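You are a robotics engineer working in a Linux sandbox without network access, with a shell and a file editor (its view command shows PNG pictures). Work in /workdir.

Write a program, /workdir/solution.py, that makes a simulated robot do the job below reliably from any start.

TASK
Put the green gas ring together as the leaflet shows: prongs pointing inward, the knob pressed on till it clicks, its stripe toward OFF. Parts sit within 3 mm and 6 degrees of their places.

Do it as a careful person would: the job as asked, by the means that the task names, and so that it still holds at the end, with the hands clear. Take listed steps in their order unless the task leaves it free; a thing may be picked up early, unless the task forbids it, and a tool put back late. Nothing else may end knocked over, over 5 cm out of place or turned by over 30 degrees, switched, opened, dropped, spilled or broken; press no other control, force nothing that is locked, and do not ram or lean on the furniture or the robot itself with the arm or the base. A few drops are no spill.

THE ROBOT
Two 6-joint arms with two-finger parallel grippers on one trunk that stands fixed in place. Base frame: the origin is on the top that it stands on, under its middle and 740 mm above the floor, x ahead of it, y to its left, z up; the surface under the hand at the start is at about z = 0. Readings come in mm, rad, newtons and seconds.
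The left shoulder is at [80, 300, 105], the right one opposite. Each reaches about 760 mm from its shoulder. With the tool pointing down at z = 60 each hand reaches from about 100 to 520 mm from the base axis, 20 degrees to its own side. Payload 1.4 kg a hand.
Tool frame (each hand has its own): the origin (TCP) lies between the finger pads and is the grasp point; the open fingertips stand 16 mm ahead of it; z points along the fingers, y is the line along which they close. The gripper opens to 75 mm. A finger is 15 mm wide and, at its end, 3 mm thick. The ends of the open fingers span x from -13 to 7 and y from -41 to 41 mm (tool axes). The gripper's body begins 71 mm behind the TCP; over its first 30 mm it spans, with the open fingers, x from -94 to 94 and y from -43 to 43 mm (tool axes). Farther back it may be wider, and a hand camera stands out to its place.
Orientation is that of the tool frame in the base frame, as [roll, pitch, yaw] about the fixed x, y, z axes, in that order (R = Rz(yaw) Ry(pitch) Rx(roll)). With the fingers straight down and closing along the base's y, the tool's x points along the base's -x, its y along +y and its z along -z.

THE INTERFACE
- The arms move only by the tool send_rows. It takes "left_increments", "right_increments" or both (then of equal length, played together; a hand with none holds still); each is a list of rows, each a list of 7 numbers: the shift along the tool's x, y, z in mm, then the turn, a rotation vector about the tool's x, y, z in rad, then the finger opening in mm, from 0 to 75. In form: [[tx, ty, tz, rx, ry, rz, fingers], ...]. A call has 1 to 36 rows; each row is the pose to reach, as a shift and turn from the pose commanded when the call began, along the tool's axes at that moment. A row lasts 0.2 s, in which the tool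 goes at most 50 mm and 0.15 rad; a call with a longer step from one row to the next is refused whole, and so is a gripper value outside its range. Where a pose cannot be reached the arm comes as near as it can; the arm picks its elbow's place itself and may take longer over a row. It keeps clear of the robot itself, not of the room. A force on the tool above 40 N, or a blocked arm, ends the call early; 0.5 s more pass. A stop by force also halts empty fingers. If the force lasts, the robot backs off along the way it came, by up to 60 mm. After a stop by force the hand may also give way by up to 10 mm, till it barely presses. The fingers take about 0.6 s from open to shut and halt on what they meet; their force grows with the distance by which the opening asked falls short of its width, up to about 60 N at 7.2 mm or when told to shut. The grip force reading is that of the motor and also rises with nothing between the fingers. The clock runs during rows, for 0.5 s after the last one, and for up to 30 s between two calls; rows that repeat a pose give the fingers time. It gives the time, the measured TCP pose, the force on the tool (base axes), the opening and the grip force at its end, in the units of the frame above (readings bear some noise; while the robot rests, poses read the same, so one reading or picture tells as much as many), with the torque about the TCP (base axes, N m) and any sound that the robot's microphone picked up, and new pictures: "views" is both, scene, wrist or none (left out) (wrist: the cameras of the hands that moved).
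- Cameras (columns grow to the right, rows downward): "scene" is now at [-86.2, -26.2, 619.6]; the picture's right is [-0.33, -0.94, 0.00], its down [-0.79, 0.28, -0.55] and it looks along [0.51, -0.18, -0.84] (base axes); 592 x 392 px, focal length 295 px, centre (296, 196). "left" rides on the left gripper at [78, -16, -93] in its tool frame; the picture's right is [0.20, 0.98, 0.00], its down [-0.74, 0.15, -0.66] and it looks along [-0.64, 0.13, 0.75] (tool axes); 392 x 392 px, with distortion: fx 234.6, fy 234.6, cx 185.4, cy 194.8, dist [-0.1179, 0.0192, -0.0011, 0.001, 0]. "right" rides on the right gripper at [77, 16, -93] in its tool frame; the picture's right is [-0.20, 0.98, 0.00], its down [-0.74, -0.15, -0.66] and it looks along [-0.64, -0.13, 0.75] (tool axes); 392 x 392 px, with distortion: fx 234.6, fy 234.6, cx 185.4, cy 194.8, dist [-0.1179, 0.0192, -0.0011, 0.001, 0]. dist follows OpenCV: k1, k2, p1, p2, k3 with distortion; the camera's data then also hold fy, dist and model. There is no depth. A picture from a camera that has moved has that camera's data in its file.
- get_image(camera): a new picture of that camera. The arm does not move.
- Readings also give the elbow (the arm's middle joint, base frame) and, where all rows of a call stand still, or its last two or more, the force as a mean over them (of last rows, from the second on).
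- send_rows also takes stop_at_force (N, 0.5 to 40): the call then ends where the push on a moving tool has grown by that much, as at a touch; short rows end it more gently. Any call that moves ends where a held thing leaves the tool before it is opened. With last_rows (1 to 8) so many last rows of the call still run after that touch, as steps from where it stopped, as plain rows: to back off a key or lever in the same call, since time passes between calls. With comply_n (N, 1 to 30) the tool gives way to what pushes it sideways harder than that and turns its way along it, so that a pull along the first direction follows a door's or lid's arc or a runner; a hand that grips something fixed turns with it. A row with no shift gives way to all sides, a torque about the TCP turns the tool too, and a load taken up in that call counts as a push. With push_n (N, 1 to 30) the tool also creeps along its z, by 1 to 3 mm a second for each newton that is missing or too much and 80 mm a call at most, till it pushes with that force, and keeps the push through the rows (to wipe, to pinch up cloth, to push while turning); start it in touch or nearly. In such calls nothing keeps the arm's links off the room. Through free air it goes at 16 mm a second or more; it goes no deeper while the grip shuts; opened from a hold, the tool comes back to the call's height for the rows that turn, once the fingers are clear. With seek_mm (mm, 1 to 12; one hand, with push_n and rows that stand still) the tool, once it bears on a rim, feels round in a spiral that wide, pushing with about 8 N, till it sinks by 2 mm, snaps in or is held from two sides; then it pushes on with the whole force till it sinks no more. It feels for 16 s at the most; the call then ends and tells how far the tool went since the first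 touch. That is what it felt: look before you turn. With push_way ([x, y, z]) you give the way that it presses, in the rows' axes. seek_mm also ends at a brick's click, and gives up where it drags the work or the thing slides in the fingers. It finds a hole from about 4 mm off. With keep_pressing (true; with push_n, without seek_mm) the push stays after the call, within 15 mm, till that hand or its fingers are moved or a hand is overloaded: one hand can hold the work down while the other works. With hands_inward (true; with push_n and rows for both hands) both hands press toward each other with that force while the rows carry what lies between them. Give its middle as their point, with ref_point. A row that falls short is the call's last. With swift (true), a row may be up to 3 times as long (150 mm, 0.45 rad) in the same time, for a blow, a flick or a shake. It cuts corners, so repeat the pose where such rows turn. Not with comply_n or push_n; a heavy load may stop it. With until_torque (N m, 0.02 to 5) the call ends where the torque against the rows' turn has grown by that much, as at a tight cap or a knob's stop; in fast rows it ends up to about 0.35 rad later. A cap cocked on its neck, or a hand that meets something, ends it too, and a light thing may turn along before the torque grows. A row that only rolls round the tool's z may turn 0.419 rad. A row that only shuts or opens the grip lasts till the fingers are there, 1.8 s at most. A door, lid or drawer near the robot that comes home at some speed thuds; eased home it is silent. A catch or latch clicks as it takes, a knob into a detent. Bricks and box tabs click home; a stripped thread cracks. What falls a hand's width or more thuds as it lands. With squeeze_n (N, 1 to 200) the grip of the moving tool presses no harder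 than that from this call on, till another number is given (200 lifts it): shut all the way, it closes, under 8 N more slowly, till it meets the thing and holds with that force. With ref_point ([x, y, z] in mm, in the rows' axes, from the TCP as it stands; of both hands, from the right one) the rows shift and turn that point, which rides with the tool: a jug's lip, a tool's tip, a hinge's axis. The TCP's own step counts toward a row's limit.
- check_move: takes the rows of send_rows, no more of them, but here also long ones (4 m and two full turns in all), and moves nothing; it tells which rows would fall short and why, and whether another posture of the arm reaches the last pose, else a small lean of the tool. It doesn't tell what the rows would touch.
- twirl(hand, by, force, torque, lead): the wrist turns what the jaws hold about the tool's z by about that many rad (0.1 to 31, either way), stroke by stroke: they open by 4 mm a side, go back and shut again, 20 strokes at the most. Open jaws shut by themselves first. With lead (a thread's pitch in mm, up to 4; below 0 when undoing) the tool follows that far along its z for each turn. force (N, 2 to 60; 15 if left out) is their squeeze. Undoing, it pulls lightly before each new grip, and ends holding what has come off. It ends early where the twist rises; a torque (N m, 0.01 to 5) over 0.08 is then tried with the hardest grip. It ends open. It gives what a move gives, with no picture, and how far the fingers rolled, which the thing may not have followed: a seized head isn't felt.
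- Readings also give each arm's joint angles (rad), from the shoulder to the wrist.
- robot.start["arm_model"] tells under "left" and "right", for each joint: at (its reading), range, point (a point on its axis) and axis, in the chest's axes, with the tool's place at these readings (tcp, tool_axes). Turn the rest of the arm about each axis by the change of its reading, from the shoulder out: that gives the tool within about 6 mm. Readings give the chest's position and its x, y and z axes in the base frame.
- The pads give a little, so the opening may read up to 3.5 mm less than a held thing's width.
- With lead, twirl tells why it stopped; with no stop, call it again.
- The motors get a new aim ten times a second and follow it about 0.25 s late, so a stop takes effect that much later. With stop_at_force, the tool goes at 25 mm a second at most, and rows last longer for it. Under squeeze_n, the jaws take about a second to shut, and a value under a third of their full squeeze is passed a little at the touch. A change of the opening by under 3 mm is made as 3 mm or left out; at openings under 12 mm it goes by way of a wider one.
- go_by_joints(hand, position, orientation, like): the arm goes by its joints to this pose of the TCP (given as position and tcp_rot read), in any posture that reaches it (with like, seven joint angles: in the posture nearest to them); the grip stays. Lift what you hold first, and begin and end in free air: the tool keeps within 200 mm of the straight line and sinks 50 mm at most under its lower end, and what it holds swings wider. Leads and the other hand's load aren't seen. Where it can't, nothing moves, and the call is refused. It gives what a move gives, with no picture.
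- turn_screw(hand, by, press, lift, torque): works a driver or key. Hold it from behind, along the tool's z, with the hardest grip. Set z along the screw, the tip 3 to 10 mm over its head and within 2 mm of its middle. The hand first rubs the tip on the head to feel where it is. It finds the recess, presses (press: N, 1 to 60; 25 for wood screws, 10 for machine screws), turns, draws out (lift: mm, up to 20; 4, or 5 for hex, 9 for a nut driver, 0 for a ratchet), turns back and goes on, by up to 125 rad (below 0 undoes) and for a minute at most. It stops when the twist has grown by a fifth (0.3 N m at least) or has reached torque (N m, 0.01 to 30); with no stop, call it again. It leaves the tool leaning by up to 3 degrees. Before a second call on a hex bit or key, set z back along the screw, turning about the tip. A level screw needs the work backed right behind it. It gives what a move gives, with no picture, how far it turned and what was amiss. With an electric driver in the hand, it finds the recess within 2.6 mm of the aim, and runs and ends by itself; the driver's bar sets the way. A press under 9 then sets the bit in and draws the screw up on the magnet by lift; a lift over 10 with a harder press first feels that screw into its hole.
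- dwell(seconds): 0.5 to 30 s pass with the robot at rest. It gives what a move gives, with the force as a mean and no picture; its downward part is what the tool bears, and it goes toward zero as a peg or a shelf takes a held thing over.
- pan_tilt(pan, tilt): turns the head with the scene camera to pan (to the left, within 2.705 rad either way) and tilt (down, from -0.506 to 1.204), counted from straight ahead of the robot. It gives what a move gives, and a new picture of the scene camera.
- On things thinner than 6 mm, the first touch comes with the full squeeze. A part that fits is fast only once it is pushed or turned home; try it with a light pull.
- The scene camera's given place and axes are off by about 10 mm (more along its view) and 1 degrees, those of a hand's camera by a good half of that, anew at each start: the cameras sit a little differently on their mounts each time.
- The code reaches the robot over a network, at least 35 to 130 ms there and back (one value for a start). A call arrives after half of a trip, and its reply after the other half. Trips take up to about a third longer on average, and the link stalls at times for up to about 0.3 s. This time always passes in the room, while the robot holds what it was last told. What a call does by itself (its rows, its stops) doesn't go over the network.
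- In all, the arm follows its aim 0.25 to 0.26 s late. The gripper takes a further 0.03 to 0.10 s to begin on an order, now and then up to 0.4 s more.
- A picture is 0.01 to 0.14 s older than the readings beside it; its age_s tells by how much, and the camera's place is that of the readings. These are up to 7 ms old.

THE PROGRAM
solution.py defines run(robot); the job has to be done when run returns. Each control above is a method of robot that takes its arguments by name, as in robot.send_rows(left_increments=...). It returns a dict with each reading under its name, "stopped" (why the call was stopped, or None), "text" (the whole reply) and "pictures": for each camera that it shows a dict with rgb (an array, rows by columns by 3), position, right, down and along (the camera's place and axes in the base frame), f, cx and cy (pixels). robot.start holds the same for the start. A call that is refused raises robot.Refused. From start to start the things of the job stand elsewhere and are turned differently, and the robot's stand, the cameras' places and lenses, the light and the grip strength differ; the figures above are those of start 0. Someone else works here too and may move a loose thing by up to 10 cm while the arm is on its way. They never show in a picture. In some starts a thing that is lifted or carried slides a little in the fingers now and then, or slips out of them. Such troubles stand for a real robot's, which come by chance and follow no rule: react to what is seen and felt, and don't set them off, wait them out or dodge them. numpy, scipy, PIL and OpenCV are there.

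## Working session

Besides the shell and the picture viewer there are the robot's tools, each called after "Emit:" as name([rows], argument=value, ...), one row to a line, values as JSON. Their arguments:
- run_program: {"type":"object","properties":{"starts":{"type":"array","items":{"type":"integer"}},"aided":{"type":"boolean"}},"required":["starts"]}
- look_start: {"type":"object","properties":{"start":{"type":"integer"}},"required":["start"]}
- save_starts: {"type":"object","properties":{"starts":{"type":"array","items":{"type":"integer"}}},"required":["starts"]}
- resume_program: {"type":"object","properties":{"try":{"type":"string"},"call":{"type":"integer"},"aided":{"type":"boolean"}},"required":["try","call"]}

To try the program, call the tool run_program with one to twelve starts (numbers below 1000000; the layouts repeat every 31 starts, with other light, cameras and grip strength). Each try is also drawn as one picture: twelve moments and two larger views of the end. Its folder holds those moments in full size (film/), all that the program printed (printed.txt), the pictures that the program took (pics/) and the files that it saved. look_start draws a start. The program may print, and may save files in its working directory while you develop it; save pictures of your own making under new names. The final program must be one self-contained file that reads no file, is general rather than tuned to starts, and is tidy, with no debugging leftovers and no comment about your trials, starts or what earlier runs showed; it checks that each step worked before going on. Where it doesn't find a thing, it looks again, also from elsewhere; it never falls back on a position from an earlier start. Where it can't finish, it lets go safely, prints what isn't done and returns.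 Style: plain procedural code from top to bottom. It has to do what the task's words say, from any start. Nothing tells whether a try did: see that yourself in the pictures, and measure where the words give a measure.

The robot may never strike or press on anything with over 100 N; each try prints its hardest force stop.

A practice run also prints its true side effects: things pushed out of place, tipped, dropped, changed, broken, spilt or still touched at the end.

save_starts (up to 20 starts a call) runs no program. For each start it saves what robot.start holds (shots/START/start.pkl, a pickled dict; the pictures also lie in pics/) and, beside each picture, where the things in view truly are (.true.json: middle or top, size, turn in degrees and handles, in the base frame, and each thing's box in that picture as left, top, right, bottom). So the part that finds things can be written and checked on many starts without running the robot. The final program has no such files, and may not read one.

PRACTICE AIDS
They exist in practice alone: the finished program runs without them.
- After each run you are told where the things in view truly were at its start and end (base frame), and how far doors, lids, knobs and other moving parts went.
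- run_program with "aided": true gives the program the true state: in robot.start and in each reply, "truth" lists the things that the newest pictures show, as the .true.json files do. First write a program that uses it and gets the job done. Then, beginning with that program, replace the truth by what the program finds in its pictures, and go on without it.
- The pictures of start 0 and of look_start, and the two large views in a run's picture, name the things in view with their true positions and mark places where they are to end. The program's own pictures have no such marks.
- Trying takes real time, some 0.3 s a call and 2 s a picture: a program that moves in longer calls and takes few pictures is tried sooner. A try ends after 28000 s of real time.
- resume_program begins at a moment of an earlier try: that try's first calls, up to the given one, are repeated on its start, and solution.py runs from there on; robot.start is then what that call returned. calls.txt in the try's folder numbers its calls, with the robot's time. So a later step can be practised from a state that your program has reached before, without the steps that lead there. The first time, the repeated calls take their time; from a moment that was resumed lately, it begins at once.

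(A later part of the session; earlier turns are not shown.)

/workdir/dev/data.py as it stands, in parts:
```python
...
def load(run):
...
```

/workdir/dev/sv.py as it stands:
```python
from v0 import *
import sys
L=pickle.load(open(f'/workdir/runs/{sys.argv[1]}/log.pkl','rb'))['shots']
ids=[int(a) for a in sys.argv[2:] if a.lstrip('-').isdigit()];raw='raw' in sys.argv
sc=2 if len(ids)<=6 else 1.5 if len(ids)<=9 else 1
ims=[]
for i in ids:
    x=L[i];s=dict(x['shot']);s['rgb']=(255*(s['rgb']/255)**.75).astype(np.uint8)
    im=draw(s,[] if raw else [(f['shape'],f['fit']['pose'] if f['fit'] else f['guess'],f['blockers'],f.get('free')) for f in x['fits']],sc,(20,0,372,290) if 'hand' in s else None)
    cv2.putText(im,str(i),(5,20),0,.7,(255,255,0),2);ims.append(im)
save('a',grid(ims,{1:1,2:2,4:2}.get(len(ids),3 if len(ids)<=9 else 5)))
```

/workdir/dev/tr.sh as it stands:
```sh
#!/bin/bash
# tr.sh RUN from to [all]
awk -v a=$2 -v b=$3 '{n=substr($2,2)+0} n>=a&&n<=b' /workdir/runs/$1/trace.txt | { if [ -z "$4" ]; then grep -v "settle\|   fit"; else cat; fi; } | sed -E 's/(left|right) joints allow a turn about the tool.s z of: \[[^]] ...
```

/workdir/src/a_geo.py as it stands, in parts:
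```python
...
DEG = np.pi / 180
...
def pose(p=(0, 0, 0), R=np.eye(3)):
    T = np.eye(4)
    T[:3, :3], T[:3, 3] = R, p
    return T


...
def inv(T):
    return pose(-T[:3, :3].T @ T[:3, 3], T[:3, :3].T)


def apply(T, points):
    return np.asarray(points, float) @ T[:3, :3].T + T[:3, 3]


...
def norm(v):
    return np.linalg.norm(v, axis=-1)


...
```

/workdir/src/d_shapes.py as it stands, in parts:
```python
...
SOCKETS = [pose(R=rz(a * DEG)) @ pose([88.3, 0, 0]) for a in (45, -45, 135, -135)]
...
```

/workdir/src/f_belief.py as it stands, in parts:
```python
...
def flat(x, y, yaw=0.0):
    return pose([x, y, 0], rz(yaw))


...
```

Emit:
run_program(starts=[65,70,79,2,5,6,9,11,14,15,20,23], aided=true)

```text
start 65: the program ran to its end; ended at 1147 s after 552 calls; force stops 0; side effects: none; picture: runs/027_start65/film.png
truly, at the start (base frame, mm): gas ring body middle [331.0, 110.0, 37.0], turned -96.0 degrees; enamel drip dish middle [413.0, 429.0, 10.0], turned -134.0 degrees; burner head middle [243.0, 321.0, 16.0], turned 0.0 degrees; brass flame ring middle [160.0, 298.0, 7.0], turned -14.0 degrees; burner cap middle [163.0, -98.0, 8.0], turned -157.0 degrees; iron pot prong middle [309.0, -92.0, 44.0], turned -155.0 degrees; iron pot prong middle [325.0, -128.0, 44.0], turned -155.0 degrees; iron pot prong middle [342.0, -165.0, 44.0], turned -155.0 degrees; iron pot prong middle [359.0, -201.0, 44.0], turned -155.0 degrees; gas ring knob middle [450.0, -138.0, 14.0], turned -106.0 degrees; wooden plunger middle [370.0, -385.0, 29.0], turned -90.0 degrees; drain plate middle [275.0, -385.0, 6.0], turned -90.0 degrees; support rack middle [316.0, -155.0, 12.0], turned -65.0 degrees; rubber buffer middle [197.0, -355.0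, 8.0], turned 90.0 degrees; leaflet middle [605.0, 75.0, 133.0], turned -90.0 degrees; press bar middle [380.0, -585.0, 7.0], turned -90.0 degrees
truly, at the end (base frame, mm): gas ring body middle [331.0, 110.0, 37.0], turned -96.0 degrees; enamel drip dish middle [340.0, 109.0, 66.0], turned 150.0 degrees; burner head middle [339.0, 109.0, 77.0], turned -29.0 degrees; brass flame ring middle [339.0, 109.0, 93.0], turned -103.0 degrees; burner cap middle [339.0, 109.0, 102.0], turned -114.0 degrees; iron pot prong middle [382.0, 57.0, 90.0], turned -51.0 degrees; iron pot prong middle [391.0, 152.0, 90.0], turned 39.0 degrees; iron pot prong middle [296.0, 162.0, 90.0], turned 130.0 degrees; iron pot prong middle [286.0, 67.0, 90.0], turned -141.0 degrees; gas ring knob middle [227.0, 121.0, 73.0], turned -95.0 degrees; tofu press base middle [255.0, -585.0, 67.0], turned -90.0 degrees; rubber buffer middle [197.0, -420.0, 8.0], turned 90.0 degrees; tomato cup middle [175.0, 765.0, 21.0], turned -76.0 degrees; long side board middle [335.0, -752.0, 40.0], turned -180.0 degrees; press bar middle [380.0, -585.0, 7.0], turned -90.0 degrees; drain plate middle [275.0, -385.0, 6.0], turned -90.0 degrees
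The gas ring is put together.

start 70: the program ran to its end; ended at 1003 s after 498 calls; force stops 0; side effects: none; picture: runs/027_start70/film.png
truly, at the start (base frame, mm): gas ring body middle [339.0, 149.0, 37.0], turned -94.0 degrees; enamel drip dish middle [352.0, 393.0, 10.0], turned -122.0 degrees; burner head middle [187.0, 359.0, 16.0], turned 154.0 degrees; brass flame ring middle [208.0, 470.0, 7.0], turned -153.0 degrees; burner cap middle [77.0, -93.0, 8.0], turned -13.0 degrees; iron pot prong middle [416.0, -29.0, 44.0], turned 178.0 degrees; iron pot prong middle [414.0, -69.0, 44.0], turned 178.0 degrees; iron pot prong middle [413.0, -109.0, 44.0], turned 178.0 degrees; iron pot prong middle [412.0, -149.0, 44.0], turned 178.0 degrees; gas ring knob middle [154.0, -218.0, 14.0], turned -144.0 degrees; wooden plunger middle [370.0, -335.0, 29.0], turned -90.0 degrees; drain plate middle [275.0, -335.0, 6.0], turned -90.0 degrees; leaflet middle [600.0, 184.0, 133.0], turned -91.0 degrees; rubber buffer middle [197.0, -305.0, 8.0], turned 90.0 degrees; support rack middle [394.0, -88.0, 12.0], turned -92.0 degrees; rubber buffer middle [197.0, -370.0, 8.0], turned 90.0 degrees
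truly, at the end (base frame, mm): gas ring body middle [339.0, 149.0, 37.0], turned -94.0 degrees; enamel drip dish middle [347.0, 148.0, 66.0], turned -149.0 degrees; burner head middle [347.0, 148.0, 77.0], turned 116.0 degrees; brass flame ring middle [347.0, 148.0, 93.0], turned 83.0 degrees; burner cap middle [348.0, 148.0, 102.0], turned 43.0 degrees; iron pot prong middle [302.0, 200.0, 90.0], turned 131.0 degrees; iron pot prong middle [295.0, 104.0, 90.0], turned -138.0 degrees; iron pot prong middle [398.0, 193.0, 90.0], turned 41.0 degrees; iron pot prong middle [391.0, 97.0, 90.0], turned -49.0 degrees; gas ring knob middle [235.0, 156.0, 73.0], turned -95.0 degrees; tofu press base middle [255.0, -535.0, 67.0], turned -90.0 degrees; long side board middle [335.0, -702.0, 40.0], turned -180.0 degrees; long side board middle [335.0, -744.0, 40.0], turned -180.0 degrees; press bar middle [380.0, -535.0, 7.0], turned -90.0 degrees; rubber buffer middle [197.0, -370.0, 8.0], turned 90.0 degrees; long board rack middle [335.0, -723.0, 10.0], turned -90.0 degrees
The gas ring is put together.

start 79: the program ran to its end; ended at 1008 s after 476 calls; force stops 0; side effects: none; picture: runs/027_start79/film.png
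truly, at the start (base frame, mm): gas ring body middle [361.0, -138.0, 37.0], turned -42.0 degrees; enamel drip dish middle [138.0, 113.0, 10.0], turned -142.0 degrees; burner head middle [263.0, 40.0, 16.0], turned -61.0 degrees; brass flame ring middle [184.0, -27.0, 7.0], turned -124.0 degrees; burner cap middle [395.0, -484.0, 8.0], turned -123.0 degrees; iron pot prong middle [534.0, -208.0, 44.0], turned -116.0 degrees; iron pot prong middle [570.0, -225.0, 44.0], turned -116.0 degrees; iron pot prong middle [606.0, -243.0, 44.0], turned -116.0 degrees; iron pot prong middle [642.0, -261.0, 44.0], turned -116.0 degrees; gas ring knob middle [379.0, -379.0, 14.0], turned -64.0 degrees; support rack middle [579.0, -252.0, 12.0], turned -26.0 degrees; rubber buffer middle [602.0, -536.0, 8.0], turned 135.0 degrees; leaflet middle [548.0, 49.0, 133.0], turned -42.0 degrees; drain plate middle [679.0, -502.0, 6.0], turned -45.0 degrees; wooden plunger middle [746.0, -435.0, 29.0], turned -45.0 degrees; rubber buffer middle [648.0, -582.0, 8.0], turned 135.0 degrees
truly, at the end (base frame, mm): gas ring body middle [361.0, -138.0, 37.0], turned -42.0 degrees; enamel drip dish middle [367.0, -132.0, 66.0], turned 168.0 degrees; burner head middle [366.0, -133.0, 77.0], turned -99.0 degrees; brass flame ring middle [367.0, -133.0, 93.0], turned -88.0 degrees; burner cap middle [367.0, -133.0, 102.0], turned -28.0 degrees; iron pot prong middle [434.0, -129.0, 90.0], turned 3.0 degrees; iron pot prong middle [362.0, -65.0, 90.0], turned 93.0 degrees; iron pot prong middle [298.0, -136.0, 90.0], turned -176.0 degrees; iron pot prong middle [370.0, -200.0, 90.0], turned -87.0 degrees; gas ring knob middle [292.0, -216.0, 73.0], turned -42.0 degrees; leaflet middle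 [-103.0, 674.0, 133.0], turned -45.0 degrees; omelette cup middle [-339.0, 375.0, 21.0], turned -54.0 degrees; bean cup middle [-276.0, 304.0, 21.0], turned -39.0 degrees; tomato cup middle [-205.0, 240.0, 21.0], turned -31.0 degrees
The gas ring is put together.

start 2: the program ran to its end; ended at 958 s after 472 calls; force stops 0; side effects: none; picture: runs/027_start2/film.png
truly, at the start (base frame, mm): gas ring body middle [337.0, 104.0, 37.0], turned -97.0 degrees; enamel drip dish middle [379.0, 408.0, 10.0], turned -159.0 degrees; burner head middle [207.0, 345.0, 16.0], turned -36.0 degrees; burner cap middle [247.0, -141.0, 8.0], turned -156.0 degrees; iron pot prong middle [371.0, -85.0, 44.0], turned -180.0 degrees; iron pot prong middle [371.0, -125.0, 44.0], turned -180.0 degrees; iron pot prong middle [371.0, -165.0, 44.0], turned -180.0 degrees; iron pot prong middle [371.0, -205.0, 44.0], turned -180.0 degrees; gas ring knob middle [163.0, -192.0, 14.0], turned -152.0 degrees; wooden plunger middle [370.0, -385.0, 29.0], turned -90.0 degrees; drain plate middle [275.0, -385.0, 6.0], turned -90.0 degrees; support rack middle [351.0, -145.0, 12.0], turned -90.0 degrees; rubber buffer middle [197.0, -355.0, 8.0], turned 90.0 degrees; press bar middle [380.0, -585.0, 7.0], turned -90.0 degrees; leaflet middle [622.0, 67.0, 133.0], turned -90.0 degrees; leaflet middle [569.0, -585.0, 133.0], turned -90.0 degrees
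truly, at the end (base frame, mm): gas ring body middle [337.0, 104.0, 37.0], turned -97.0 degrees; enamel drip dish middle [345.0, 102.0, 66.0], turned 171.0 degrees; burner head middle [345.0, 103.0, 77.0], turned -90.0 degrees; brass flame ring middle [345.0, 103.0, 93.0], turned 46.0 degrees; burner cap middle [345.0, 103.0, 102.0], turned -139.0 degrees; iron pot prong middle [303.0, 156.0, 90.0], turned 128.0 degrees; iron pot prong middle [291.0, 61.0, 90.0], turned -141.0 degrees; iron pot prong middle [387.0, 49.0, 90.0], turned -52.0 degrees; iron pot prong middle [398.0, 145.0, 90.0], turned 38.0 degrees; gas ring knob middle [234.0, 116.0, 73.0], turned -97.0 degrees; tofu press base middle [255.0, -585.0, 67.0], turned -90.0 degrees; tomato cup middle [175.0, 765.0, 21.0], turned -76.0 degrees; long side board middle [335.0, -752.0, 40.0], turned -180.0 degrees; press bar middle [380.0, -585.0, 7.0], turned -90.0 degrees; drain plate middle [275.0, -385.0, 6.0], turned -90.0 degrees; long side board middle [335.0, -794.0, 40.0], turned -180.0 degrees
The gas ring is put together.

start 5: the program ran to its end; ended at 832 s after 437 calls; force stops 0; side effects: none; picture: runs/027_start5/film.png
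truly, at the start (base frame, mm): gas ring body middle [274.0, 442.0, 37.0], turned -93.0 degrees; enamel drip dish middle [427.0, 685.0, 10.0], turned -173.0 degrees; burner head middle [113.0, 646.0, 16.0], turned 26.0 degrees; brass flame ring middle [222.0, 712.0, 7.0], turned 52.0 degrees; burner cap middle [123.0, 169.0, 8.0], turned -111.0 degrees; iron pot prong middle [362.0, 236.0, 44.0], turned 171.0 degrees; iron pot prong middle [356.0, 197.0, 44.0], turned 171.0 degrees; iron pot prong middle [350.0, 157.0, 44.0], turned 171.0 degrees; iron pot prong middle [344.0, 117.0, 44.0], turned 171.0 degrees; gas ring knob middle [210.0, 210.0, 14.0], turned 116.0 degrees; press bar middle [380.0, -285.0, 7.0], turned -90.0 degrees; leaflet middle [569.0, -285.0, 133.0], turned -90.0 degrees; support rack middle [334.0, 180.0, 12.0], turned -99.0 degrees; tofu press base middle [255.0, -285.0, 67.0], turned -90.0 degrees; long side board middle [335.0, -452.0, 40.0], turned -180.0 degrees; leaflet middle [607.0, 368.0, 133.0], turned -93.0 degrees
truly, at the end (base frame, mm): gas ring body middle [274.0, 442.0, 37.0], turned -93.0 degrees; enamel drip dish middle [281.0, 441.0, 66.0], turned 160.0 degrees; burner head middle [282.0, 441.0, 77.0], turned -38.0 degrees; brass flame ring middle [281.0, 441.0, 93.0], turned 48.0 degrees; burner cap middle [281.0, 441.0, 102.0], turned 4.0 degrees; iron pot prong middle [236.0, 492.0, 90.0], turned 132.0 degrees; iron pot prong middle [327.0, 391.0, 90.0], turned -48.0 degrees; iron pot prong middle [231.0, 398.0, 89.0], turned -138.0 degrees; iron pot prong middle [332.0, 487.0, 90.0], turned 42.0 degrees; gas ring knob middle [170.0, 447.0, 73.0], turned -93.0 degrees; tofu press base middle [255.0, -285.0,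 67.0], turned -90.0 degrees
Giving up: the prong 2 has fallen.
Not done: prong 2

start 6: the program ran to its end; ended at 592 s after 426 calls; force stops 0; side effects: none; picture: runs/027_start6/film.png
truly, at the start (base frame, mm): gas ring body middle [312.0, -95.0, 37.0], turned -90.0 degrees; enamel drip dish middle [326.0, 110.0, 10.0], turned -96.0 degrees; burner head middle [98.0, 19.0, 16.0], turned 57.0 degrees; brass flame ring middle [201.0, 199.0, 7.0], turned -5.0 degrees; burner cap middle [343.0, -326.0, 8.0], turned 168.0 degrees; iron pot prong middle [255.0, -270.0, 44.0], turned 176.0 degrees; iron pot prong middle [252.0, -310.0, 44.0], turned 176.0 degrees; iron pot prong middle [250.0, -349.0, 44.0], turned 176.0 degrees; gas ring knob middle [318.0, -453.0, 14.0], turned 84.0 degrees; support rack middle [231.0, -328.0, 12.0], turned -94.0 degrees; wooden plunger middle [370.0, -585.0, 29.0], turned -90.0 degrees; leaflet middle [613.0, -56.0, 133.0], turned -92.0 degrees; drain plate middle [275.0, -585.0, 6.0], turned -90.0 degrees; rubber buffer middle [197.0, -555.0, 8.0], turned 90.0 degrees; tomato cup middle [175.0, 565.0, 21.0], turned -76.0 degrees; rubber buffer middle [197.0, -620.0, 8.0], turned 90.0 degrees
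truly, at the end (base frame, mm): gas ring body middle [363.0, -140.0, 37.0], turned -90.0 degrees; enamel drip dish middle [371.0, -140.0, 66.0], turned -122.0 degrees; burner head middle [371.0, -140.0, 77.0], turned -97.0 degrees; brass flame ring middle [371.0, -139.0, 93.0], turned -52.0 degrees; burner cap middle [371.0, -140.0, 102.0], turned 133.0 degrees; iron pot prong middle [255.0, -270.0, 44.0], turned 176.0 degrees; iron pot prong middle [252.0, -310.0, 44.0], turned 176.0 degrees; tomato cup middle [175.0, 565.0, 21.0], turned -76.0 degrees; bean cup middle [170.0, 660.0, 21.0], turned -84.0 degrees; omelette cup middle [175.0, 755.0, 21.0], turned -99.0 degrees; tofu press base middle [255.0, -785.0, 67.0], turned -90.0 degrees; support rack middle [231.0, -328.0, 12.0], turned -94.0 degrees; press bar middle [380.0, -785.0, 7.0], turned -90.0 degrees
Giving up: the prong 3 has fallen.
Not done: prong 0, prong 1, prong 2, prong 3, knob

start 9: the program ran to its end; ended at 771 s after 384 calls; force stops 0; side effects: none; picture: runs/027_start9/film.png
truly, at the start (base frame, mm): gas ring body middle [311.0, 394.0, 37.0], turned -94.0 degrees; enamel drip dish middle [251.0, 607.0, 10.0], turned -13.0 degrees; burner head middle [50.0, 481.0, 16.0], turned -61.0 degrees; brass flame ring middle [385.0, 720.0, 7.0], turned -69.0 degrees; burner cap middle [277.0, 18.0, 8.0], turned -171.0 degrees; iron pot prong middle [344.0, 244.0, 44.0], turned -171.0 degrees; iron pot prong middle [350.0, 204.0, 44.0], turned -171.0 degrees; iron pot prong middle [356.0, 165.0, 44.0], turned -171.0 degrees; iron pot prong middle [363.0, 125.0, 44.0], turned -171.0 degrees; gas ring knob middle [177.0, 118.0, 14.0], turned -62.0 degrees;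 press bar middle [380.0, -285.0, 7.0], turned -90.0 degrees; leaflet middle [569.0, -285.0, 133.0], turned -90.0 degrees; support rack middle [333.0, 181.0, 12.0], turned -81.0 degrees; tofu press base middle [255.0, -285.0, 67.0], turned -90.0 degrees; long side board middle [335.0, -452.0, 40.0], turned -180.0 degrees; long board rack middle [335.0, -473.0, 10.0], turned -90.0 degrees
truly, at the end (base frame, mm): gas ring body middle [311.0, 394.0, 37.0], turned -94.0 degrees; enamel drip dish middle [319.0, 393.0, 66.0], turned -3.0 degrees; burner head middle [319.0, 393.0, 77.0], turned -114.0 degrees; brass flame ring middle [319.0, 393.0, 93.0], turned -75.0 degrees; burner cap middle [320.0, 393.0, 102.0], turned -80.0 degrees; iron pot prong middle [268.0, 349.0, 90.0], turned -140.0 degrees; iron pot prong middle [275.0, 445.0, 90.0], turned 131.0 degrees; iron pot prong middle [370.0, 438.0, 90.0], turned 41.0 degrees; iron pot prong middle [364.0, 342.0, 90.0], turned -50.0 degrees; gas ring knob middle [207.0, 402.0, 73.0], turned -93.0 degrees; tofu press base middle [255.0, -285.0, 67.0], turned -90.0 degrees
The gas ring is put together.

start 11: the program ran to its end; ended at 775 s after 381 calls; force stops 0; side effects: none; picture: runs/027_start11/film.png
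truly, at the start (base frame, mm): gas ring body middle [344.0, 440.0, 37.0], turned -85.0 degrees; enamel drip dish middle [364.0, 722.0, 10.0], turned 50.0 degrees; burner head middle [122.0, 594.0, 16.0], turned -19.0 degrees; brass flame ring middle [220.0, 714.0, 7.0], turned 11.0 degrees; burner cap middle [205.0, 154.0, 8.0], turned -166.0 degrees; iron pot prong middle [333.0, 198.0, 44.0], turned -141.0 degrees; iron pot prong middle [358.0, 167.0, 44.0], turned -141.0 degrees; iron pot prong middle [383.0, 136.0, 44.0], turned -141.0 degrees; iron pot prong middle [409.0, 105.0, 44.0], turned -141.0 degrees; gas ring knob middle [220.0, 48.0, 14.0], turned 11.0 degrees; press bar middle [380.0, -285.0, 7.0], turned -90.0 degrees; leaflet middle [569.0, -285.0, 133.0], turned -90.0 degrees; tofu press base middle [255.0, -285.0, 67.0], turned -90.0 degrees; long side board middle [335.0, -452.0, 40.0], turned -180.0 degrees; support rack middle [355.0, 139.0, 12.0], turned -51.0 degrees; long board rack middle [335.0, -473.0, 10.0], turned -90.0 degrees
truly, at the end (base frame, mm): gas ring body middle [344.0, 440.0, 37.0], turned -85.0 degrees; enamel drip dish middle [352.0, 441.0, 66.0], turned -17.0 degrees; burner head middle [353.0, 441.0, 77.0], turned -63.0 degrees; brass flame ring middle [353.0, 441.0, 93.0], turned -10.0 degrees; burner cap middle [353.0, 442.0, 102.0], turned -102.0 degrees; iron pot prong middle [300.0, 485.0, 90.0], turned 140.0 degrees; iron pot prong middle [309.0, 389.0, 90.0], turned -130.0 degrees; iron pot prong middle [404.0, 397.0, 90.0], turned -40.0 degrees; iron pot prong middle [396.0, 493.0, 90.0], turned 50.0 degrees; gas ring knob middle [240.0, 431.0, 73.0], turned -86.0 degrees; tofu press base middle [255.0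, -285.0, 67.0], turned -90.0 degrees
The gas ring is put together.

start 14: the program ran to its end; ended at 874 s after 433 calls; force stops 0; side effects: none; picture: runs/027_start14/film.png
truly, at the start (base frame, mm): gas ring body middle [310.0, 397.0, 37.0], turned -91.0 degrees; enamel drip dish middle [313.0, 603.0, 10.0], turned 98.0 degrees; burner head middle [102.0, 527.0, 16.0], turned -3.0 degrees; brass flame ring middle [260.0, 750.0, 7.0], turned -81.0 degrees; burner cap middle [97.0, 153.0, 8.0], turned -172.0 degrees; iron pot prong middle [399.0, 243.0, 44.0], turned -167.0 degrees; iron pot prong middle [408.0, 204.0, 44.0], turned -167.0 degrees; iron pot prong middle [417.0, 165.0, 44.0], turned -167.0 degrees; iron pot prong middle [426.0, 126.0, 44.0], turned -167.0 degrees; gas ring knob middle [202.0, 245.0, 14.0], turned -174.0 degrees; press bar middle [380.0, -285.0, 7.0], turned -90.0 degrees; support rack middle [393.0, 180.0, 12.0], turned -77.0 degrees; leaflet middle [569.0, -285.0, 133.0], turned -90.0 degrees; tofu press base middle [255.0, -285.0, 67.0], turned -90.0 degrees; long side board middle [335.0, -452.0, 40.0], turned -180.0 degrees; long board rack middle [335.0, -473.0, 10.0], turned -90.0 degrees
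truly, at the end (base frame, mm): gas ring body middle [310.0, 397.0, 37.0], turned -91.0 degrees; enamel drip dish middle [319.0, 397.0, 66.0], turned 74.0 degrees; burner head middle [318.0, 397.0, 77.0], turned -50.0 degrees; brass flame ring middle [318.0, 397.0, 93.0], turned -102.0 degrees; burner cap middle [318.0, 397.0, 102.0], turned -65.0 degrees; iron pot prong middle [368.0, 444.0, 90.0], turned 44.0 degrees; iron pot prong middle [365.0, 348.0, 90.0], turned -46.0 degrees; iron pot prong middle [271.0, 446.0, 90.0], turned 133.0 degrees; iron pot prong middle [269.0, 350.0, 90.0], turned -137.0 degrees; gas ring knob middle [206.0, 400.0, 73.0], turned -91.0 degrees; tofu press base middle [255.0, -285.0, 67.0], turned -90.0 degrees
The gas ring is put together.

start 15: the program ran to its end; ended at 877 s after 425 calls; force stops 0; side effects: none; picture: runs/027_start15/film.png
truly, at the start (base frame, mm): gas ring body middle [322.0, 422.0, 37.0], turned -97.0 degrees; enamel drip dish middle [389.0, 679.0, 10.0], turned -4.0 degrees; burner head middle [118.0, 585.0, 16.0], turned -137.0 degrees; brass flame ring middle [224.0, 701.0, 7.0], turned 122.0 degrees; burner cap middle [89.0, 155.0, 8.0], turned -109.0 degrees; iron pot prong middle [306.0, 216.0, 44.0], turned 142.0 degrees; iron pot prong middle [281.0, 185.0, 44.0], turned 142.0 degrees; iron pot prong middle [256.0, 153.0, 44.0], turned 142.0 degrees; iron pot prong middle [232.0, 122.0, 44.0], turned 142.0 degrees; gas ring knob middle [414.0, 257.0, 14.0], turned 72.0 degrees; press bar middle [380.0, -285.0, 7.0], turned -90.0 degrees; leaflet middle [569.0, -285.0, 133.0], turned -90.0 degrees; tofu press base middle [255.0, -285.0, 67.0], turned -90.0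 degrees; long side board middle [335.0, -452.0, 40.0], turned -180.0 degrees; support rack middle [253.0, 181.0, 12.0], turned -128.0 degrees; long board rack middle [335.0, -473.0, 10.0], turned -90.0 degrees
truly, at the end (base frame, mm): gas ring body middle [322.0, 422.0, 37.0], turned -97.0 degrees; enamel drip dish middle [330.0, 421.0, 66.0], turned -34.0 degrees; burner head middle [330.0, 421.0, 77.0], turned 169.0 degrees; brass flame ring middle [330.0, 421.0, 93.0], turned 91.0 degrees; burner cap middle [330.0, 420.0, 102.0], turned -7.0 degrees; iron pot prong middle [372.0, 367.0, 90.0], turned -52.0 degrees; iron pot prong middle [276.0, 379.0, 90.0], turned -143.0 degrees; iron pot prong middle [289.0, 475.0, 90.0], turned 128.0 degrees; iron pot prong middle [384.0, 463.0, 90.0], turned 37.0 degrees; gas ring knob middle [219.0, 435.0, 73.0], turned -97.0 degrees; tofu press base middle [255.0, -285.0, 67.0], turned -90.0 degrees
The gas ring is put together.

start 20: the program ran to its end; ended at 353 s after 167 calls; force stops 0; side effects: none; picture: runs/027_start20/film.png
truly, at the start (base frame, mm): gas ring body middle [276.0, 165.0, 37.0], turned -90.0 degrees; enamel drip dish middle [367.0, 375.0, 10.0], turned -177.0 degrees; burner head middle [141.0, 420.0, 16.0], turned 132.0 degrees; brass flame ring middle [-9.0, 212.0, 7.0], turned -119.0 degrees; burner cap middle [73.0, -92.0, 8.0], turned -72.0 degrees; iron pot prong middle [275.0, 22.0, 44.0], turned 174.0 degrees; iron pot prong middle [271.0, -18.0, 44.0], turned 174.0 degrees; iron pot prong middle [267.0, -58.0, 44.0], turned 174.0 degrees; iron pot prong middle [264.0, -98.0, 44.0], turned 174.0 degrees; gas ring knob middle [355.0, -7.0, 14.0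], turned 51.0 degrees; wooden plunger middle [320.0, -335.0, 29.0], turned -90.0 degrees; leaflet middle [557.0, 182.0, 133.0], turned -91.0 degrees; drain plate middle [225.0, -335.0, 6.0], turned -90.0 degrees; leaflet middle [519.0, -535.0, 133.0], turned -90.0 degrees; press bar middle [330.0, -535.0, 7.0], turned -90.0 degrees; rubber buffer middle [147.0, -305.0, 8.0], turned 90.0 degrees
truly, at the end (base frame, mm): gas ring body middle [276.0, 165.0, 37.0], turned -90.0 degrees; enamel drip dish middle [284.0, 165.0, 66.0], turned 113.0 degrees; burner head middle [284.0, 165.0, 77.0], turned 145.0 degrees; brass flame ring middle [-9.0, 212.0, 7.0], turned -119.0 degrees; burner cap middle [73.0, -92.0, 8.0], turned -72.0 degrees; iron pot prong middle [275.0, 22.0, 44.0], turned 174.0 degrees; iron pot prong middle [271.0, -18.0, 44.0], turned 174.0 degrees; iron pot prong middle [267.0, -58.0, 44.0], turned 174.0 degrees; iron pot prong middle [264.0, -98.0, 44.0], turned 174.0 degrees; gas ring knob middle [355.0, -7.0, 14.0], turned 51.0 degrees; support rack middle [249.0, -36.0, 12.0], turned -96.0 degrees; leaflet middle [557.0, 182.0, 133.0], turned -91.0 degrees; tofu press base middle [205.0, -535.0, 67.0], turned -90.0 degrees; long side board middle [285.0, -702.0, 40.0], turned -180.0 degrees; press bar middle [330.0, -535.0, 7.0], turned -90.0 degrees; long side board middle [285.0, -744.0, 40.0], turned -180.0 degrees
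Giving up: too much went wrong.
aborted 812

start 23: the program ran to its end; ended at 1151 s after 541 calls; force stops 0; side effects: none; picture: runs/027_start23/film.png
truly, at the start (base frame, mm): gas ring body middle [338.0, 107.0, 37.0], turned -84.0 degrees; enamel drip dish middle [352.0, 353.0, 10.0], turned 148.0 degrees; burner head middle [143.0, 129.0, 16.0], turned -105.0 degrees; brass flame ring middle [111.0, 437.0, 7.0], turned -47.0 degrees; burner cap middle [185.0, -91.0, 8.0], turned -87.0 degrees; iron pot prong middle [343.0, -56.0, 44.0], turned -164.0 degrees; iron pot prong middle [354.0, -95.0, 44.0], turned -164.0 degrees; iron pot prong middle [365.0, -133.0, 44.0], turned -164.0 degrees; iron pot prong middle [376.0, -172.0, 44.0], turned -164.0 degrees; gas ring knob middle [206.0, -168.0, 14.0], turned 40.0 degrees; wooden plunger middle [370.0, -385.0, 29.0], turned -90.0 degrees; drain plate middle [275.0, -385.0, 6.0], turned -90.0 degrees; support rack middle [340.0, -119.0, 12.0], turned -74.0 degrees; rubber buffer middle [197.0, -355.0, 8.0], turned 90.0 degrees; leaflet middle [612.0, 103.0, 133.0], turned -92.0 degrees; press bar middle [380.0, -585.0, 7.0], turned -90.0 degrees
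truly, at the end (base frame, mm): gas ring body middle [338.0, 107.0, 37.0], turned -84.0 degrees; enamel drip dish middle [346.0, 107.0, 66.0], turned 82.0 degrees; burner head middle [346.0, 108.0, 77.0], turned -63.0 degrees; brass flame ring middle [346.0, 108.0, 93.0], turned -34.0 degrees; burner cap middle [345.0, 109.0, 102.0], turned -82.0 degrees; iron pot prong middle [294.0, 151.0, 90.0], turned 141.0 degrees; iron pot prong middle [399.0, 64.0, 90.0], turned -39.0 degrees; iron pot prong middle [389.0, 160.0, 90.0], turned 51.0 degrees; iron pot prong middle [303.0, 55.0, 90.0], turned -129.0 degrees; gas ring knob middle [235.0, 97.0, 73.0], turned -83.0 degrees; tofu press base middle [255.0, -585.0, 67.0], turned -90.0 degrees; tomato cup middle [175.0, 765.0, 21.0], turned -76.0 degrees; long side board middle [335.0, -752.0, 40.0], turned -180.0 degrees; press bar middle [380.0, -585.0, 7.0], turned -90.0 degrees; drain plate middle [275.0, -385.0, 6.0], turned -90.0 degrees; long side board middle [335.0, -794.0, 40.0], turned -180.0 degrees
The gas ring is put together.
```

```bash
cd /workdir; python3 dev/sum.py 027 | cut -c1-520; grep -h " real " runs/027*/trace.txt | cut -d' ' -f3- | tr '\n' ';'
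```

```text
027_start11 775s  |diL8 2 |heL8 1 |riL16 3 |caL8 -0 |prL8d 0 |prL8d -0 |prL8d 2 |prL8d 1 |knL8e snap#106 0
027_start14 874s  |diL0 3 |heL8 1 |riL23 2 |caL8 -1 |prL8d 2 |prL8d -1 |prL8d felt#82(6/6) 1 |prL8d -1 |prL8d 1 |prL16d 1 |knL0 snap#119 0
027_start15 877s  |diL8 3 |heL8 2 |riL16 2 |caL8 1 |prL0d -1 |prL16d -2 |prL0d 1 |prL0d 1 |prL8d felt#101(6/6) -0 |knL-10 snap#115 0
027_start2 958s  |diL8 <#26 lost sight of the dish> Fdi#26 |diL0 2 |heL8 1 |riL8 2 |caL16 0 |prR16d 1 |prL16d 2 |prR16d 0 |prL8d -2 |prL29d 1 |prR16d 1 |knL23 snap#127 0
027_start20 353s  |diL8 2 |heL8 2 <#46 the ring is out of reach>*************
027_start23 1150s  |diL8 3 |heL0 2 |riL0 -0 |caL16 1 |prR16d 1 |prL23d felt#76(4/14) 11#79 felt#79(1/2) 13#82 3 |prR16d 0 |prL0d 2 |prR16d 1 |prL16d -0 |prR16d 1 |knR16 snap#143 0
027_start5 832s  |diL8 3 |heL8 1 |riL16 2 |caL8 -0 |prL0d 0 |prL8d 1 |prL8d 2 |prL0d 1 |prL0d 2 |knL0 snap#108 0 <#111 lost sight of the prong 2>
027_start6 592s  <#11 lost sight of the stove> |diR8 2 |heR-10 -0 |riR23 2 |caR-10 -0 |prR-10d <#79 stopped in row 11 (right hand): the held thing left the tool; the comm> <#79 the right arm was stopped: stopped in row 11 (right hand): the held th>
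027_start65 1147s  |diL8 3 |heL0 2 |riL-27 <#46 lost sight of the ring> Fri#46 |riL8 1 |caL8 -1 |prR16d felt#75(-0/11) 3 |prL16d 1 |prR16d 1 |prL8d -2 |prR16d felt#116(-1/12) 1 |prL8d felt#126(8/7) 2 |prR16d felt#139(-1/11) 1 |knR23 snap#151 0
027_start70 1003s  |diL8 2 |heL0 -0 |riL8 2 |caL0 -1 |prR23d 2 |prL16d 0 |prR23d felt#93(-2/17) 3 |prL8d -2 |prL23d 1 |prR23d felt#123(-0/19) 1 |knL29 snap#137 0
027_start79 1008s  |diR8 3 |heR8 2 |riR8 1 |caR8 -0 |prR23d 1 |prR16d -1 |prR-19d -0 |prR8d -1 |prR46 14#106 felt#106(0/-0) 14#109 15#111 1 |prR39e S#125(4mm,3d) 1#125 |knR8 snap#133 0
027_start9 771s  |diL8 2 |heL0 -0 |riL29 2 |caL8 -1 |prL8d 2 |prL8d 1 |prL-10d 2 |prL8d 1 |prL8d 2 |knL8 snap#107 0
real 1174 cpu 120;real 1262 cpu 131;real 1238 cpu 131;real 1275 cpu 133;real 812 cpu 189;real 1454 cpu 132;real 1259 cpu 167;real 978 cpu 122;real 1451 cpu 140;real 1340 cpu 137;real 1364 cpu 139;real 1191 cpu 122;
```

```bash
cd /workdir; W=160 dev/tr.sh 027_start5 108 125 all | grep -v "settle\|true" | head -50; cd dev; python3 sv.py 027_start5 109 110 111 112 2>&1 | tail -3
```

```text
743 #108    fit 15276 0.48 0.45 686 [-0.04  1.5   2.64  0.06  0.26  0.28]
743 #108    fit 1506 0.85 0.85 98 [ 0.11  0.02  0.08  0.    0.   -0.01]
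743 #108    fit 1506 0.85 0.85 98 [ 0.21  0.04  0.27 -0.01  0.06 -0.03]
743 #108    held knob 0.85 0.85
743 #108 align knob [ 0.2  -0.65 14.12 -0.13  0.02 -0.3 ]
748 #108 sink knob [-0.21  0.84  2.39  0.03 -0.11 -0.07]
750 #108 sink knob [ 0.67  1.13  0.86  0.14 -0.46 -0.06]
750 #108 SOUND send_rows  went: [-0.5, -0.3, -1.0] | heard: snap | stopped in row 3 (left hand): it sank and bears again, or is held from two sides;  stopped | 
758 #108 press  went: [-0.5, -0.3, -1.0] | heard: snap | stopped in row 3 (left hand): it sank and bears again, or is held from two sides;  [-0.4, -1.8, 1.5]
759 #108 after knob [0. 0. 0. 0. 0. 0.]
770 #109    fit 16782 0.55 0.54 1366 [-1.06  0.25 -0.88  0.07  0.36 -0.23]
770 #109    fit 1824 0.48 0.48 201 [ 0.26  0.85 -0.63  0.82 -0.47  0.  ]
770 #109 placed cap 0.48 201 [ 0.26  0.85 -0.63  0.82 -0.47  0.  ]
770 #109    fit 16782 0.55 0.54 1366 [-1.04  0.24 -0.87  0.07  0.35 -0.22]
770 #109    fit 351 0.82 0.82 137 [ 0.05 -0.09 -0.44 -0.18 -0.25 -0.38]
770 #109 placed prong 0 0.82 137 [ 0.05 -0.09 -0.44 -0.18 -0.25 -0.38]
770 #109    fit 16782 0.55 0.54 1366 [-1.01  0.23 -0.86  0.06  0.35 -0.22]
770 #109    fit 351 0.69 0.69 170 [ 0.28  0.22  0.11  0.19 -0.49  0.64]
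770 #109 placed prong 1 0.69 170 [ 0.28  0.22  0.11  0.19 -0.49  0.64]
770 #109    fit 16782 0.55 0.54 1366 [-0.99  0.22 -0.85  0.06  0.34 -0.22]
770 #109    fit 351 0.28 0.28 143 [-0.89  1.25 -1.15 -4.16  0.49  0.03]
770 #109 placed prong 2 0.28 143 [-0.89  1.25 -1.15 -4.16  0.49  0.03]
774 #110    fit 16782 0.51 0.50 811 [-0.17 -1.4  -1.67 -0.16  0.43 -0.42]
774 #110    fit 351 0.24 0.23 95 [-0.05  0.07 -0.15  2.32  0.32 -7.17]
774 #110 placed prong 2 0.24 95 [-0.05  0.07 -0.15  2.32  0.32 -7.17]
780 #111    fit 16782 0.55 0.49 966 [-5.53  1.41 -2.37  0.21  1.13 -0.05]
780 #111    fit 351 0.30 0.30 168 [-0.1  -0.26 -0.8  -0.18  0.3  -2.  ]
780 #111 placed prong 2 0.30 168 [-0.1  -0.26 -0.8  -0.18  0.3  -2.  ]
780 #111 SETBACK lost sight of the prong 2
788 #112    fit 16431 0.59 0.58 796 [-1.56  2.71 -0.75  0.23  0.31  0.08]
788 #112    fit 351 0.43 0.42 110 [-1.18 -0.71 -2.27 -4.49 -3.81  0.72]
788 #112 placed prong 2 0.43 110 [-1.18 -0.71 -2.27 -4.49 -3.81  0.72]
791 #113    fit 16431 0.55 0.55 1153 [-1.32 -0.15 -1.38  0.01  0.39 -0.23]
791 #113    fit 351 0.49 0.48 168 [-0.17 -1.24 -0.11 -3.63  4.2  -0.27]
791 #113 placed prong 2 0.49 168 [-0.17 -1.24 -0.11 -3.63  4.2  -0.27]
795 #114    fit 1788 0.73 0.73 116 [-1.22 -1.1  -0.29 -0.05  0.   -0.49]
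795 #114    fit 351 0.20 0.20 174 [0.72 0.28 0.93 1.92 0.11 0.46]
795 #114 placed prong 2 0.20 174 [0.72 0.28 0.93 1.92 0.11 0.46]
799 #115    fit 1788 0.73 0.73 159 [ 2.12  1.44 -0.36  0.01  0.08  0.56]
799 #115    fit 351 0.13 0.11 167 [ 0.71 -1.51  1.57  6.08  0.08  1.73]
799 #115 placed prong 2 0.13 167 [ 0.71 -1.51  1.57  6.08  0.08  1.73]
804 #116    fit 1788 0.69 0.69 138 [-1.07 -2.46 -0.34 -0.04 -0.   -0.66]
804 #116    fit 351 0.23 0.22 177 [ 0.68  0.83 -2.08  1.02  1.81  0.2 ]
804 #116 placed prong 2 0.23 177 [ 0.68  0.83 -2.08  1.02  1.81  0.2 ]
809 #117    fit 1788 0.72 0.72 159 [ 0.87  1.66 -0.28 -0.05  0.09  0.62]
809 #117    fit 351 0.29 0.26 101 [-2.5   0.53 -3.94 -2.03 -7.94  1.72]
809 #117 placed prong 2 0.29 101 [-2.5   0.53 -3.94 -2.03 -7.94  1.72]
811 #118    fit 1788 0.75 0.74 158 [-1.59 -1.9  -1.29 -0.08  0.2  -0.24]
811 #118    fit 351 0.28 0.24 114 [-2.74  0.06 -3.09  2.58 -8.59 -0.76]
811 #118 placed prong 2 0.28 114 [-2.74  0.06 -3.09  2.58 -8.59 -0.76]
```

View /workdir/v/a.png

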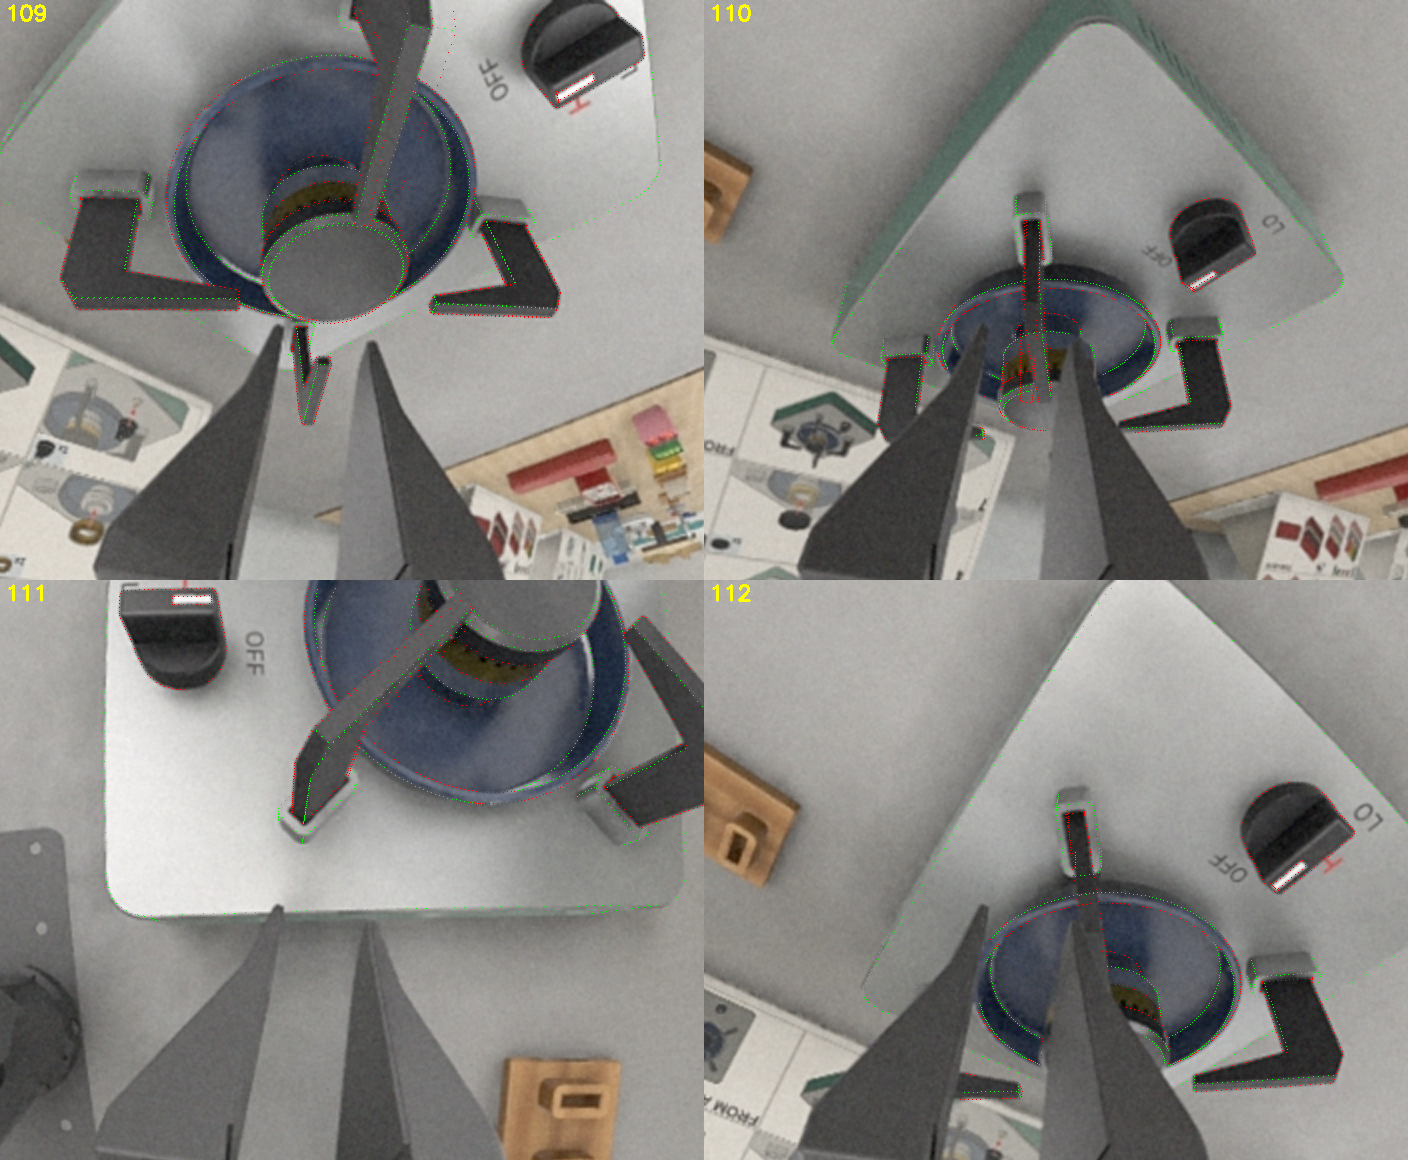

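```bash
cd /workdir/dev; cat > q11.py <<'E'
from v0 import *
import sys
for run in sorted(glob.glob(f'/workdir/runs/{sys.argv[1]}*')):
    S=pickle.load(open(f'{run}/log.pkl','rb'))['shots']
    last={};out=''
    for n,s in enumerate(S):
        if not s.get('truth'):continue
        B=[x for x in s['truth'] if 'ring body' in x['name']]
        if not B:continue
        T=flat(*B[0]['centre'][:2],(B[0]['yaw']+90)*DEG)@pose([8,0,0])
        for x in s['truth']:
            if 'prong' in x['name'] and 87<x['centre'][2]<93 and not (s['held'] and 'prong' in s['held']['name']):
                p=apply(inv(T),x['centre']);k=int(np.argmin([norm((p-U[:3,3])[:2]) for U in SOCKETS]))
                v=x.get('tilt')
                if last.get(k)!=v:out+=' #%d s%d:%s'%(n,k,v);last[k]=v
    print(run[-11:],out)
E
python3 q11.py 027; cd ..;  W=160 dev/tr.sh 027_start5 60 108 | grep "LEG\|placed\|sink\|after"
```

```text
027_start11  #70 s0:0 #79 s1:0 #87 s2:0 #97 s3:0
027_start14  #69 s2:0 #77 s0:0 #95 s1:0 #111 s3:0
027_start15  #68 s1:0 #78 s0:0 #94 s2:0 #105 s3:0
/027_start2  #74 s3:0 #82 s1:0 #100 s0:0 #110 s2:0
027_start20 
027_start23  #70 s3:0 #85 s1:0 #105 s2:0 #126 s0:0
/027_start5  #66 s1:0 #75 s0:0 #83 s3:0 #100 s2:0 #112 s3:7 #113 s3:6
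/027_start6 
027_start65  #79 s3:0 #90 s1:0 #109 s0:0 #130 s2:0
027_start70  #74 s3:0 #85 s1:0 #106 s0:0 #115 s2:0
027_start79  #71 s3:0 #80 s1:0 #97 s0:0 #115 s2:0
/027_start9  #66 s2:0 #75 s0:0 #83 s1:0 #100 s3:0
444 #65 sink prong 3 [ 0.19  0.63  9.48 -0.01 -0.06  0.07]
448 #65 sink prong 3 [ 0.67  0.39  0.46 -0.18 -0.05  0.12]
448 #65 after prong 3 [ 0.67  0.39  0.46 -0.18 -0.05  0.12]
453 #66 placed prong 3 0.33 163 [-0.04  0.31 -0.19  0.18  0.09  0.4 ]
463 #67 LEG prong 3 left 6.39 8 7 stove [62. 62.]
508 #74 sink prong 3 [ 1.2   0.19  6.84  0.02 -0.39 -0.1 ]
512 #74 sink prong 3 [1.2  0.4  0.69 0.14 0.24 0.17]
512 #74 after prong 3 [1.2  0.4  0.69 0.14 0.24 0.17]
517 #75 placed prong 3 0.49 155 [-1.16  1.06  1.96  0.5  -3.32  5.55]
524 #76 LEG prong 2 left 7.24 8 7 stove [-62. -62.]
563 #82 sink prong 2 [-0.45  0.07  8.47  0.15  0.03 -0.12]
567 #82 sink prong 2 [-0.41  0.38  1.77 -0.1  -0.59  0.01]
567 #82 after prong 2 [-0.41  0.38  1.77 -0.1  -0.59  0.01]
572 #83 placed prong 2 0.37 115 [-0.04  1.42 -0.88  0.31  1.14  5.95]
578 #84 LEG prong 1 left 7.24 0 7 stove [ 62. -62.]
622 #90 sink prong 1 [ 1.24 -0.41  7.34 -0.04 -0.15  0.  ]
626 #90 sink prong 1 [ 0.96  0.04  1.   -0.26  0.26 -0.1 ]
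626 #90 after prong 1 [ 0.96  0.04  1.   -0.26  0.26 -0.1 ]
631 #91 placed prong 1 0.28 152 [-0.55 -0.42 -0.18 -0.54 -1.74  2.55]
640 #92 placed prong 1 0.70 178 [ 0.39  0.4   0.11  0.01 -0.19 -0.12]
646 #93 LEG prong 0 left 6.58 0 7 stove [-62.  62.]
685 #99 sink prong 0 [-1.18 -0.66  9.63  0.02  0.    0.09]
690 #99 sink prong 0 [-1.68 -0.56  1.77  0.42  0.12  0.31]
690 #99 after prong 0 [-1.68 -0.56  1.77  0.42  0.12  0.31]
694 #100 placed prong 0 0.30 154 [-0.14  0.   -0.43 -0.06 -0.72  2.07]
698 #101 placed prong 0 0.62 143 [ 0.04  0.5   0.21  0.23  0.24 -0.1 ]
705 #102 LEG knob left 6.83 0 10.40 stove [-112.    0.]
748 #108 sink knob [-0.21  0.84  2.39  0.03 -0.11 -0.07]
750 #108 sink knob [ 0.67  1.13  0.86  0.14 -0.46 -0.06]
759 #108 after knob [0. 0. 0. 0. 0. 0.]
```

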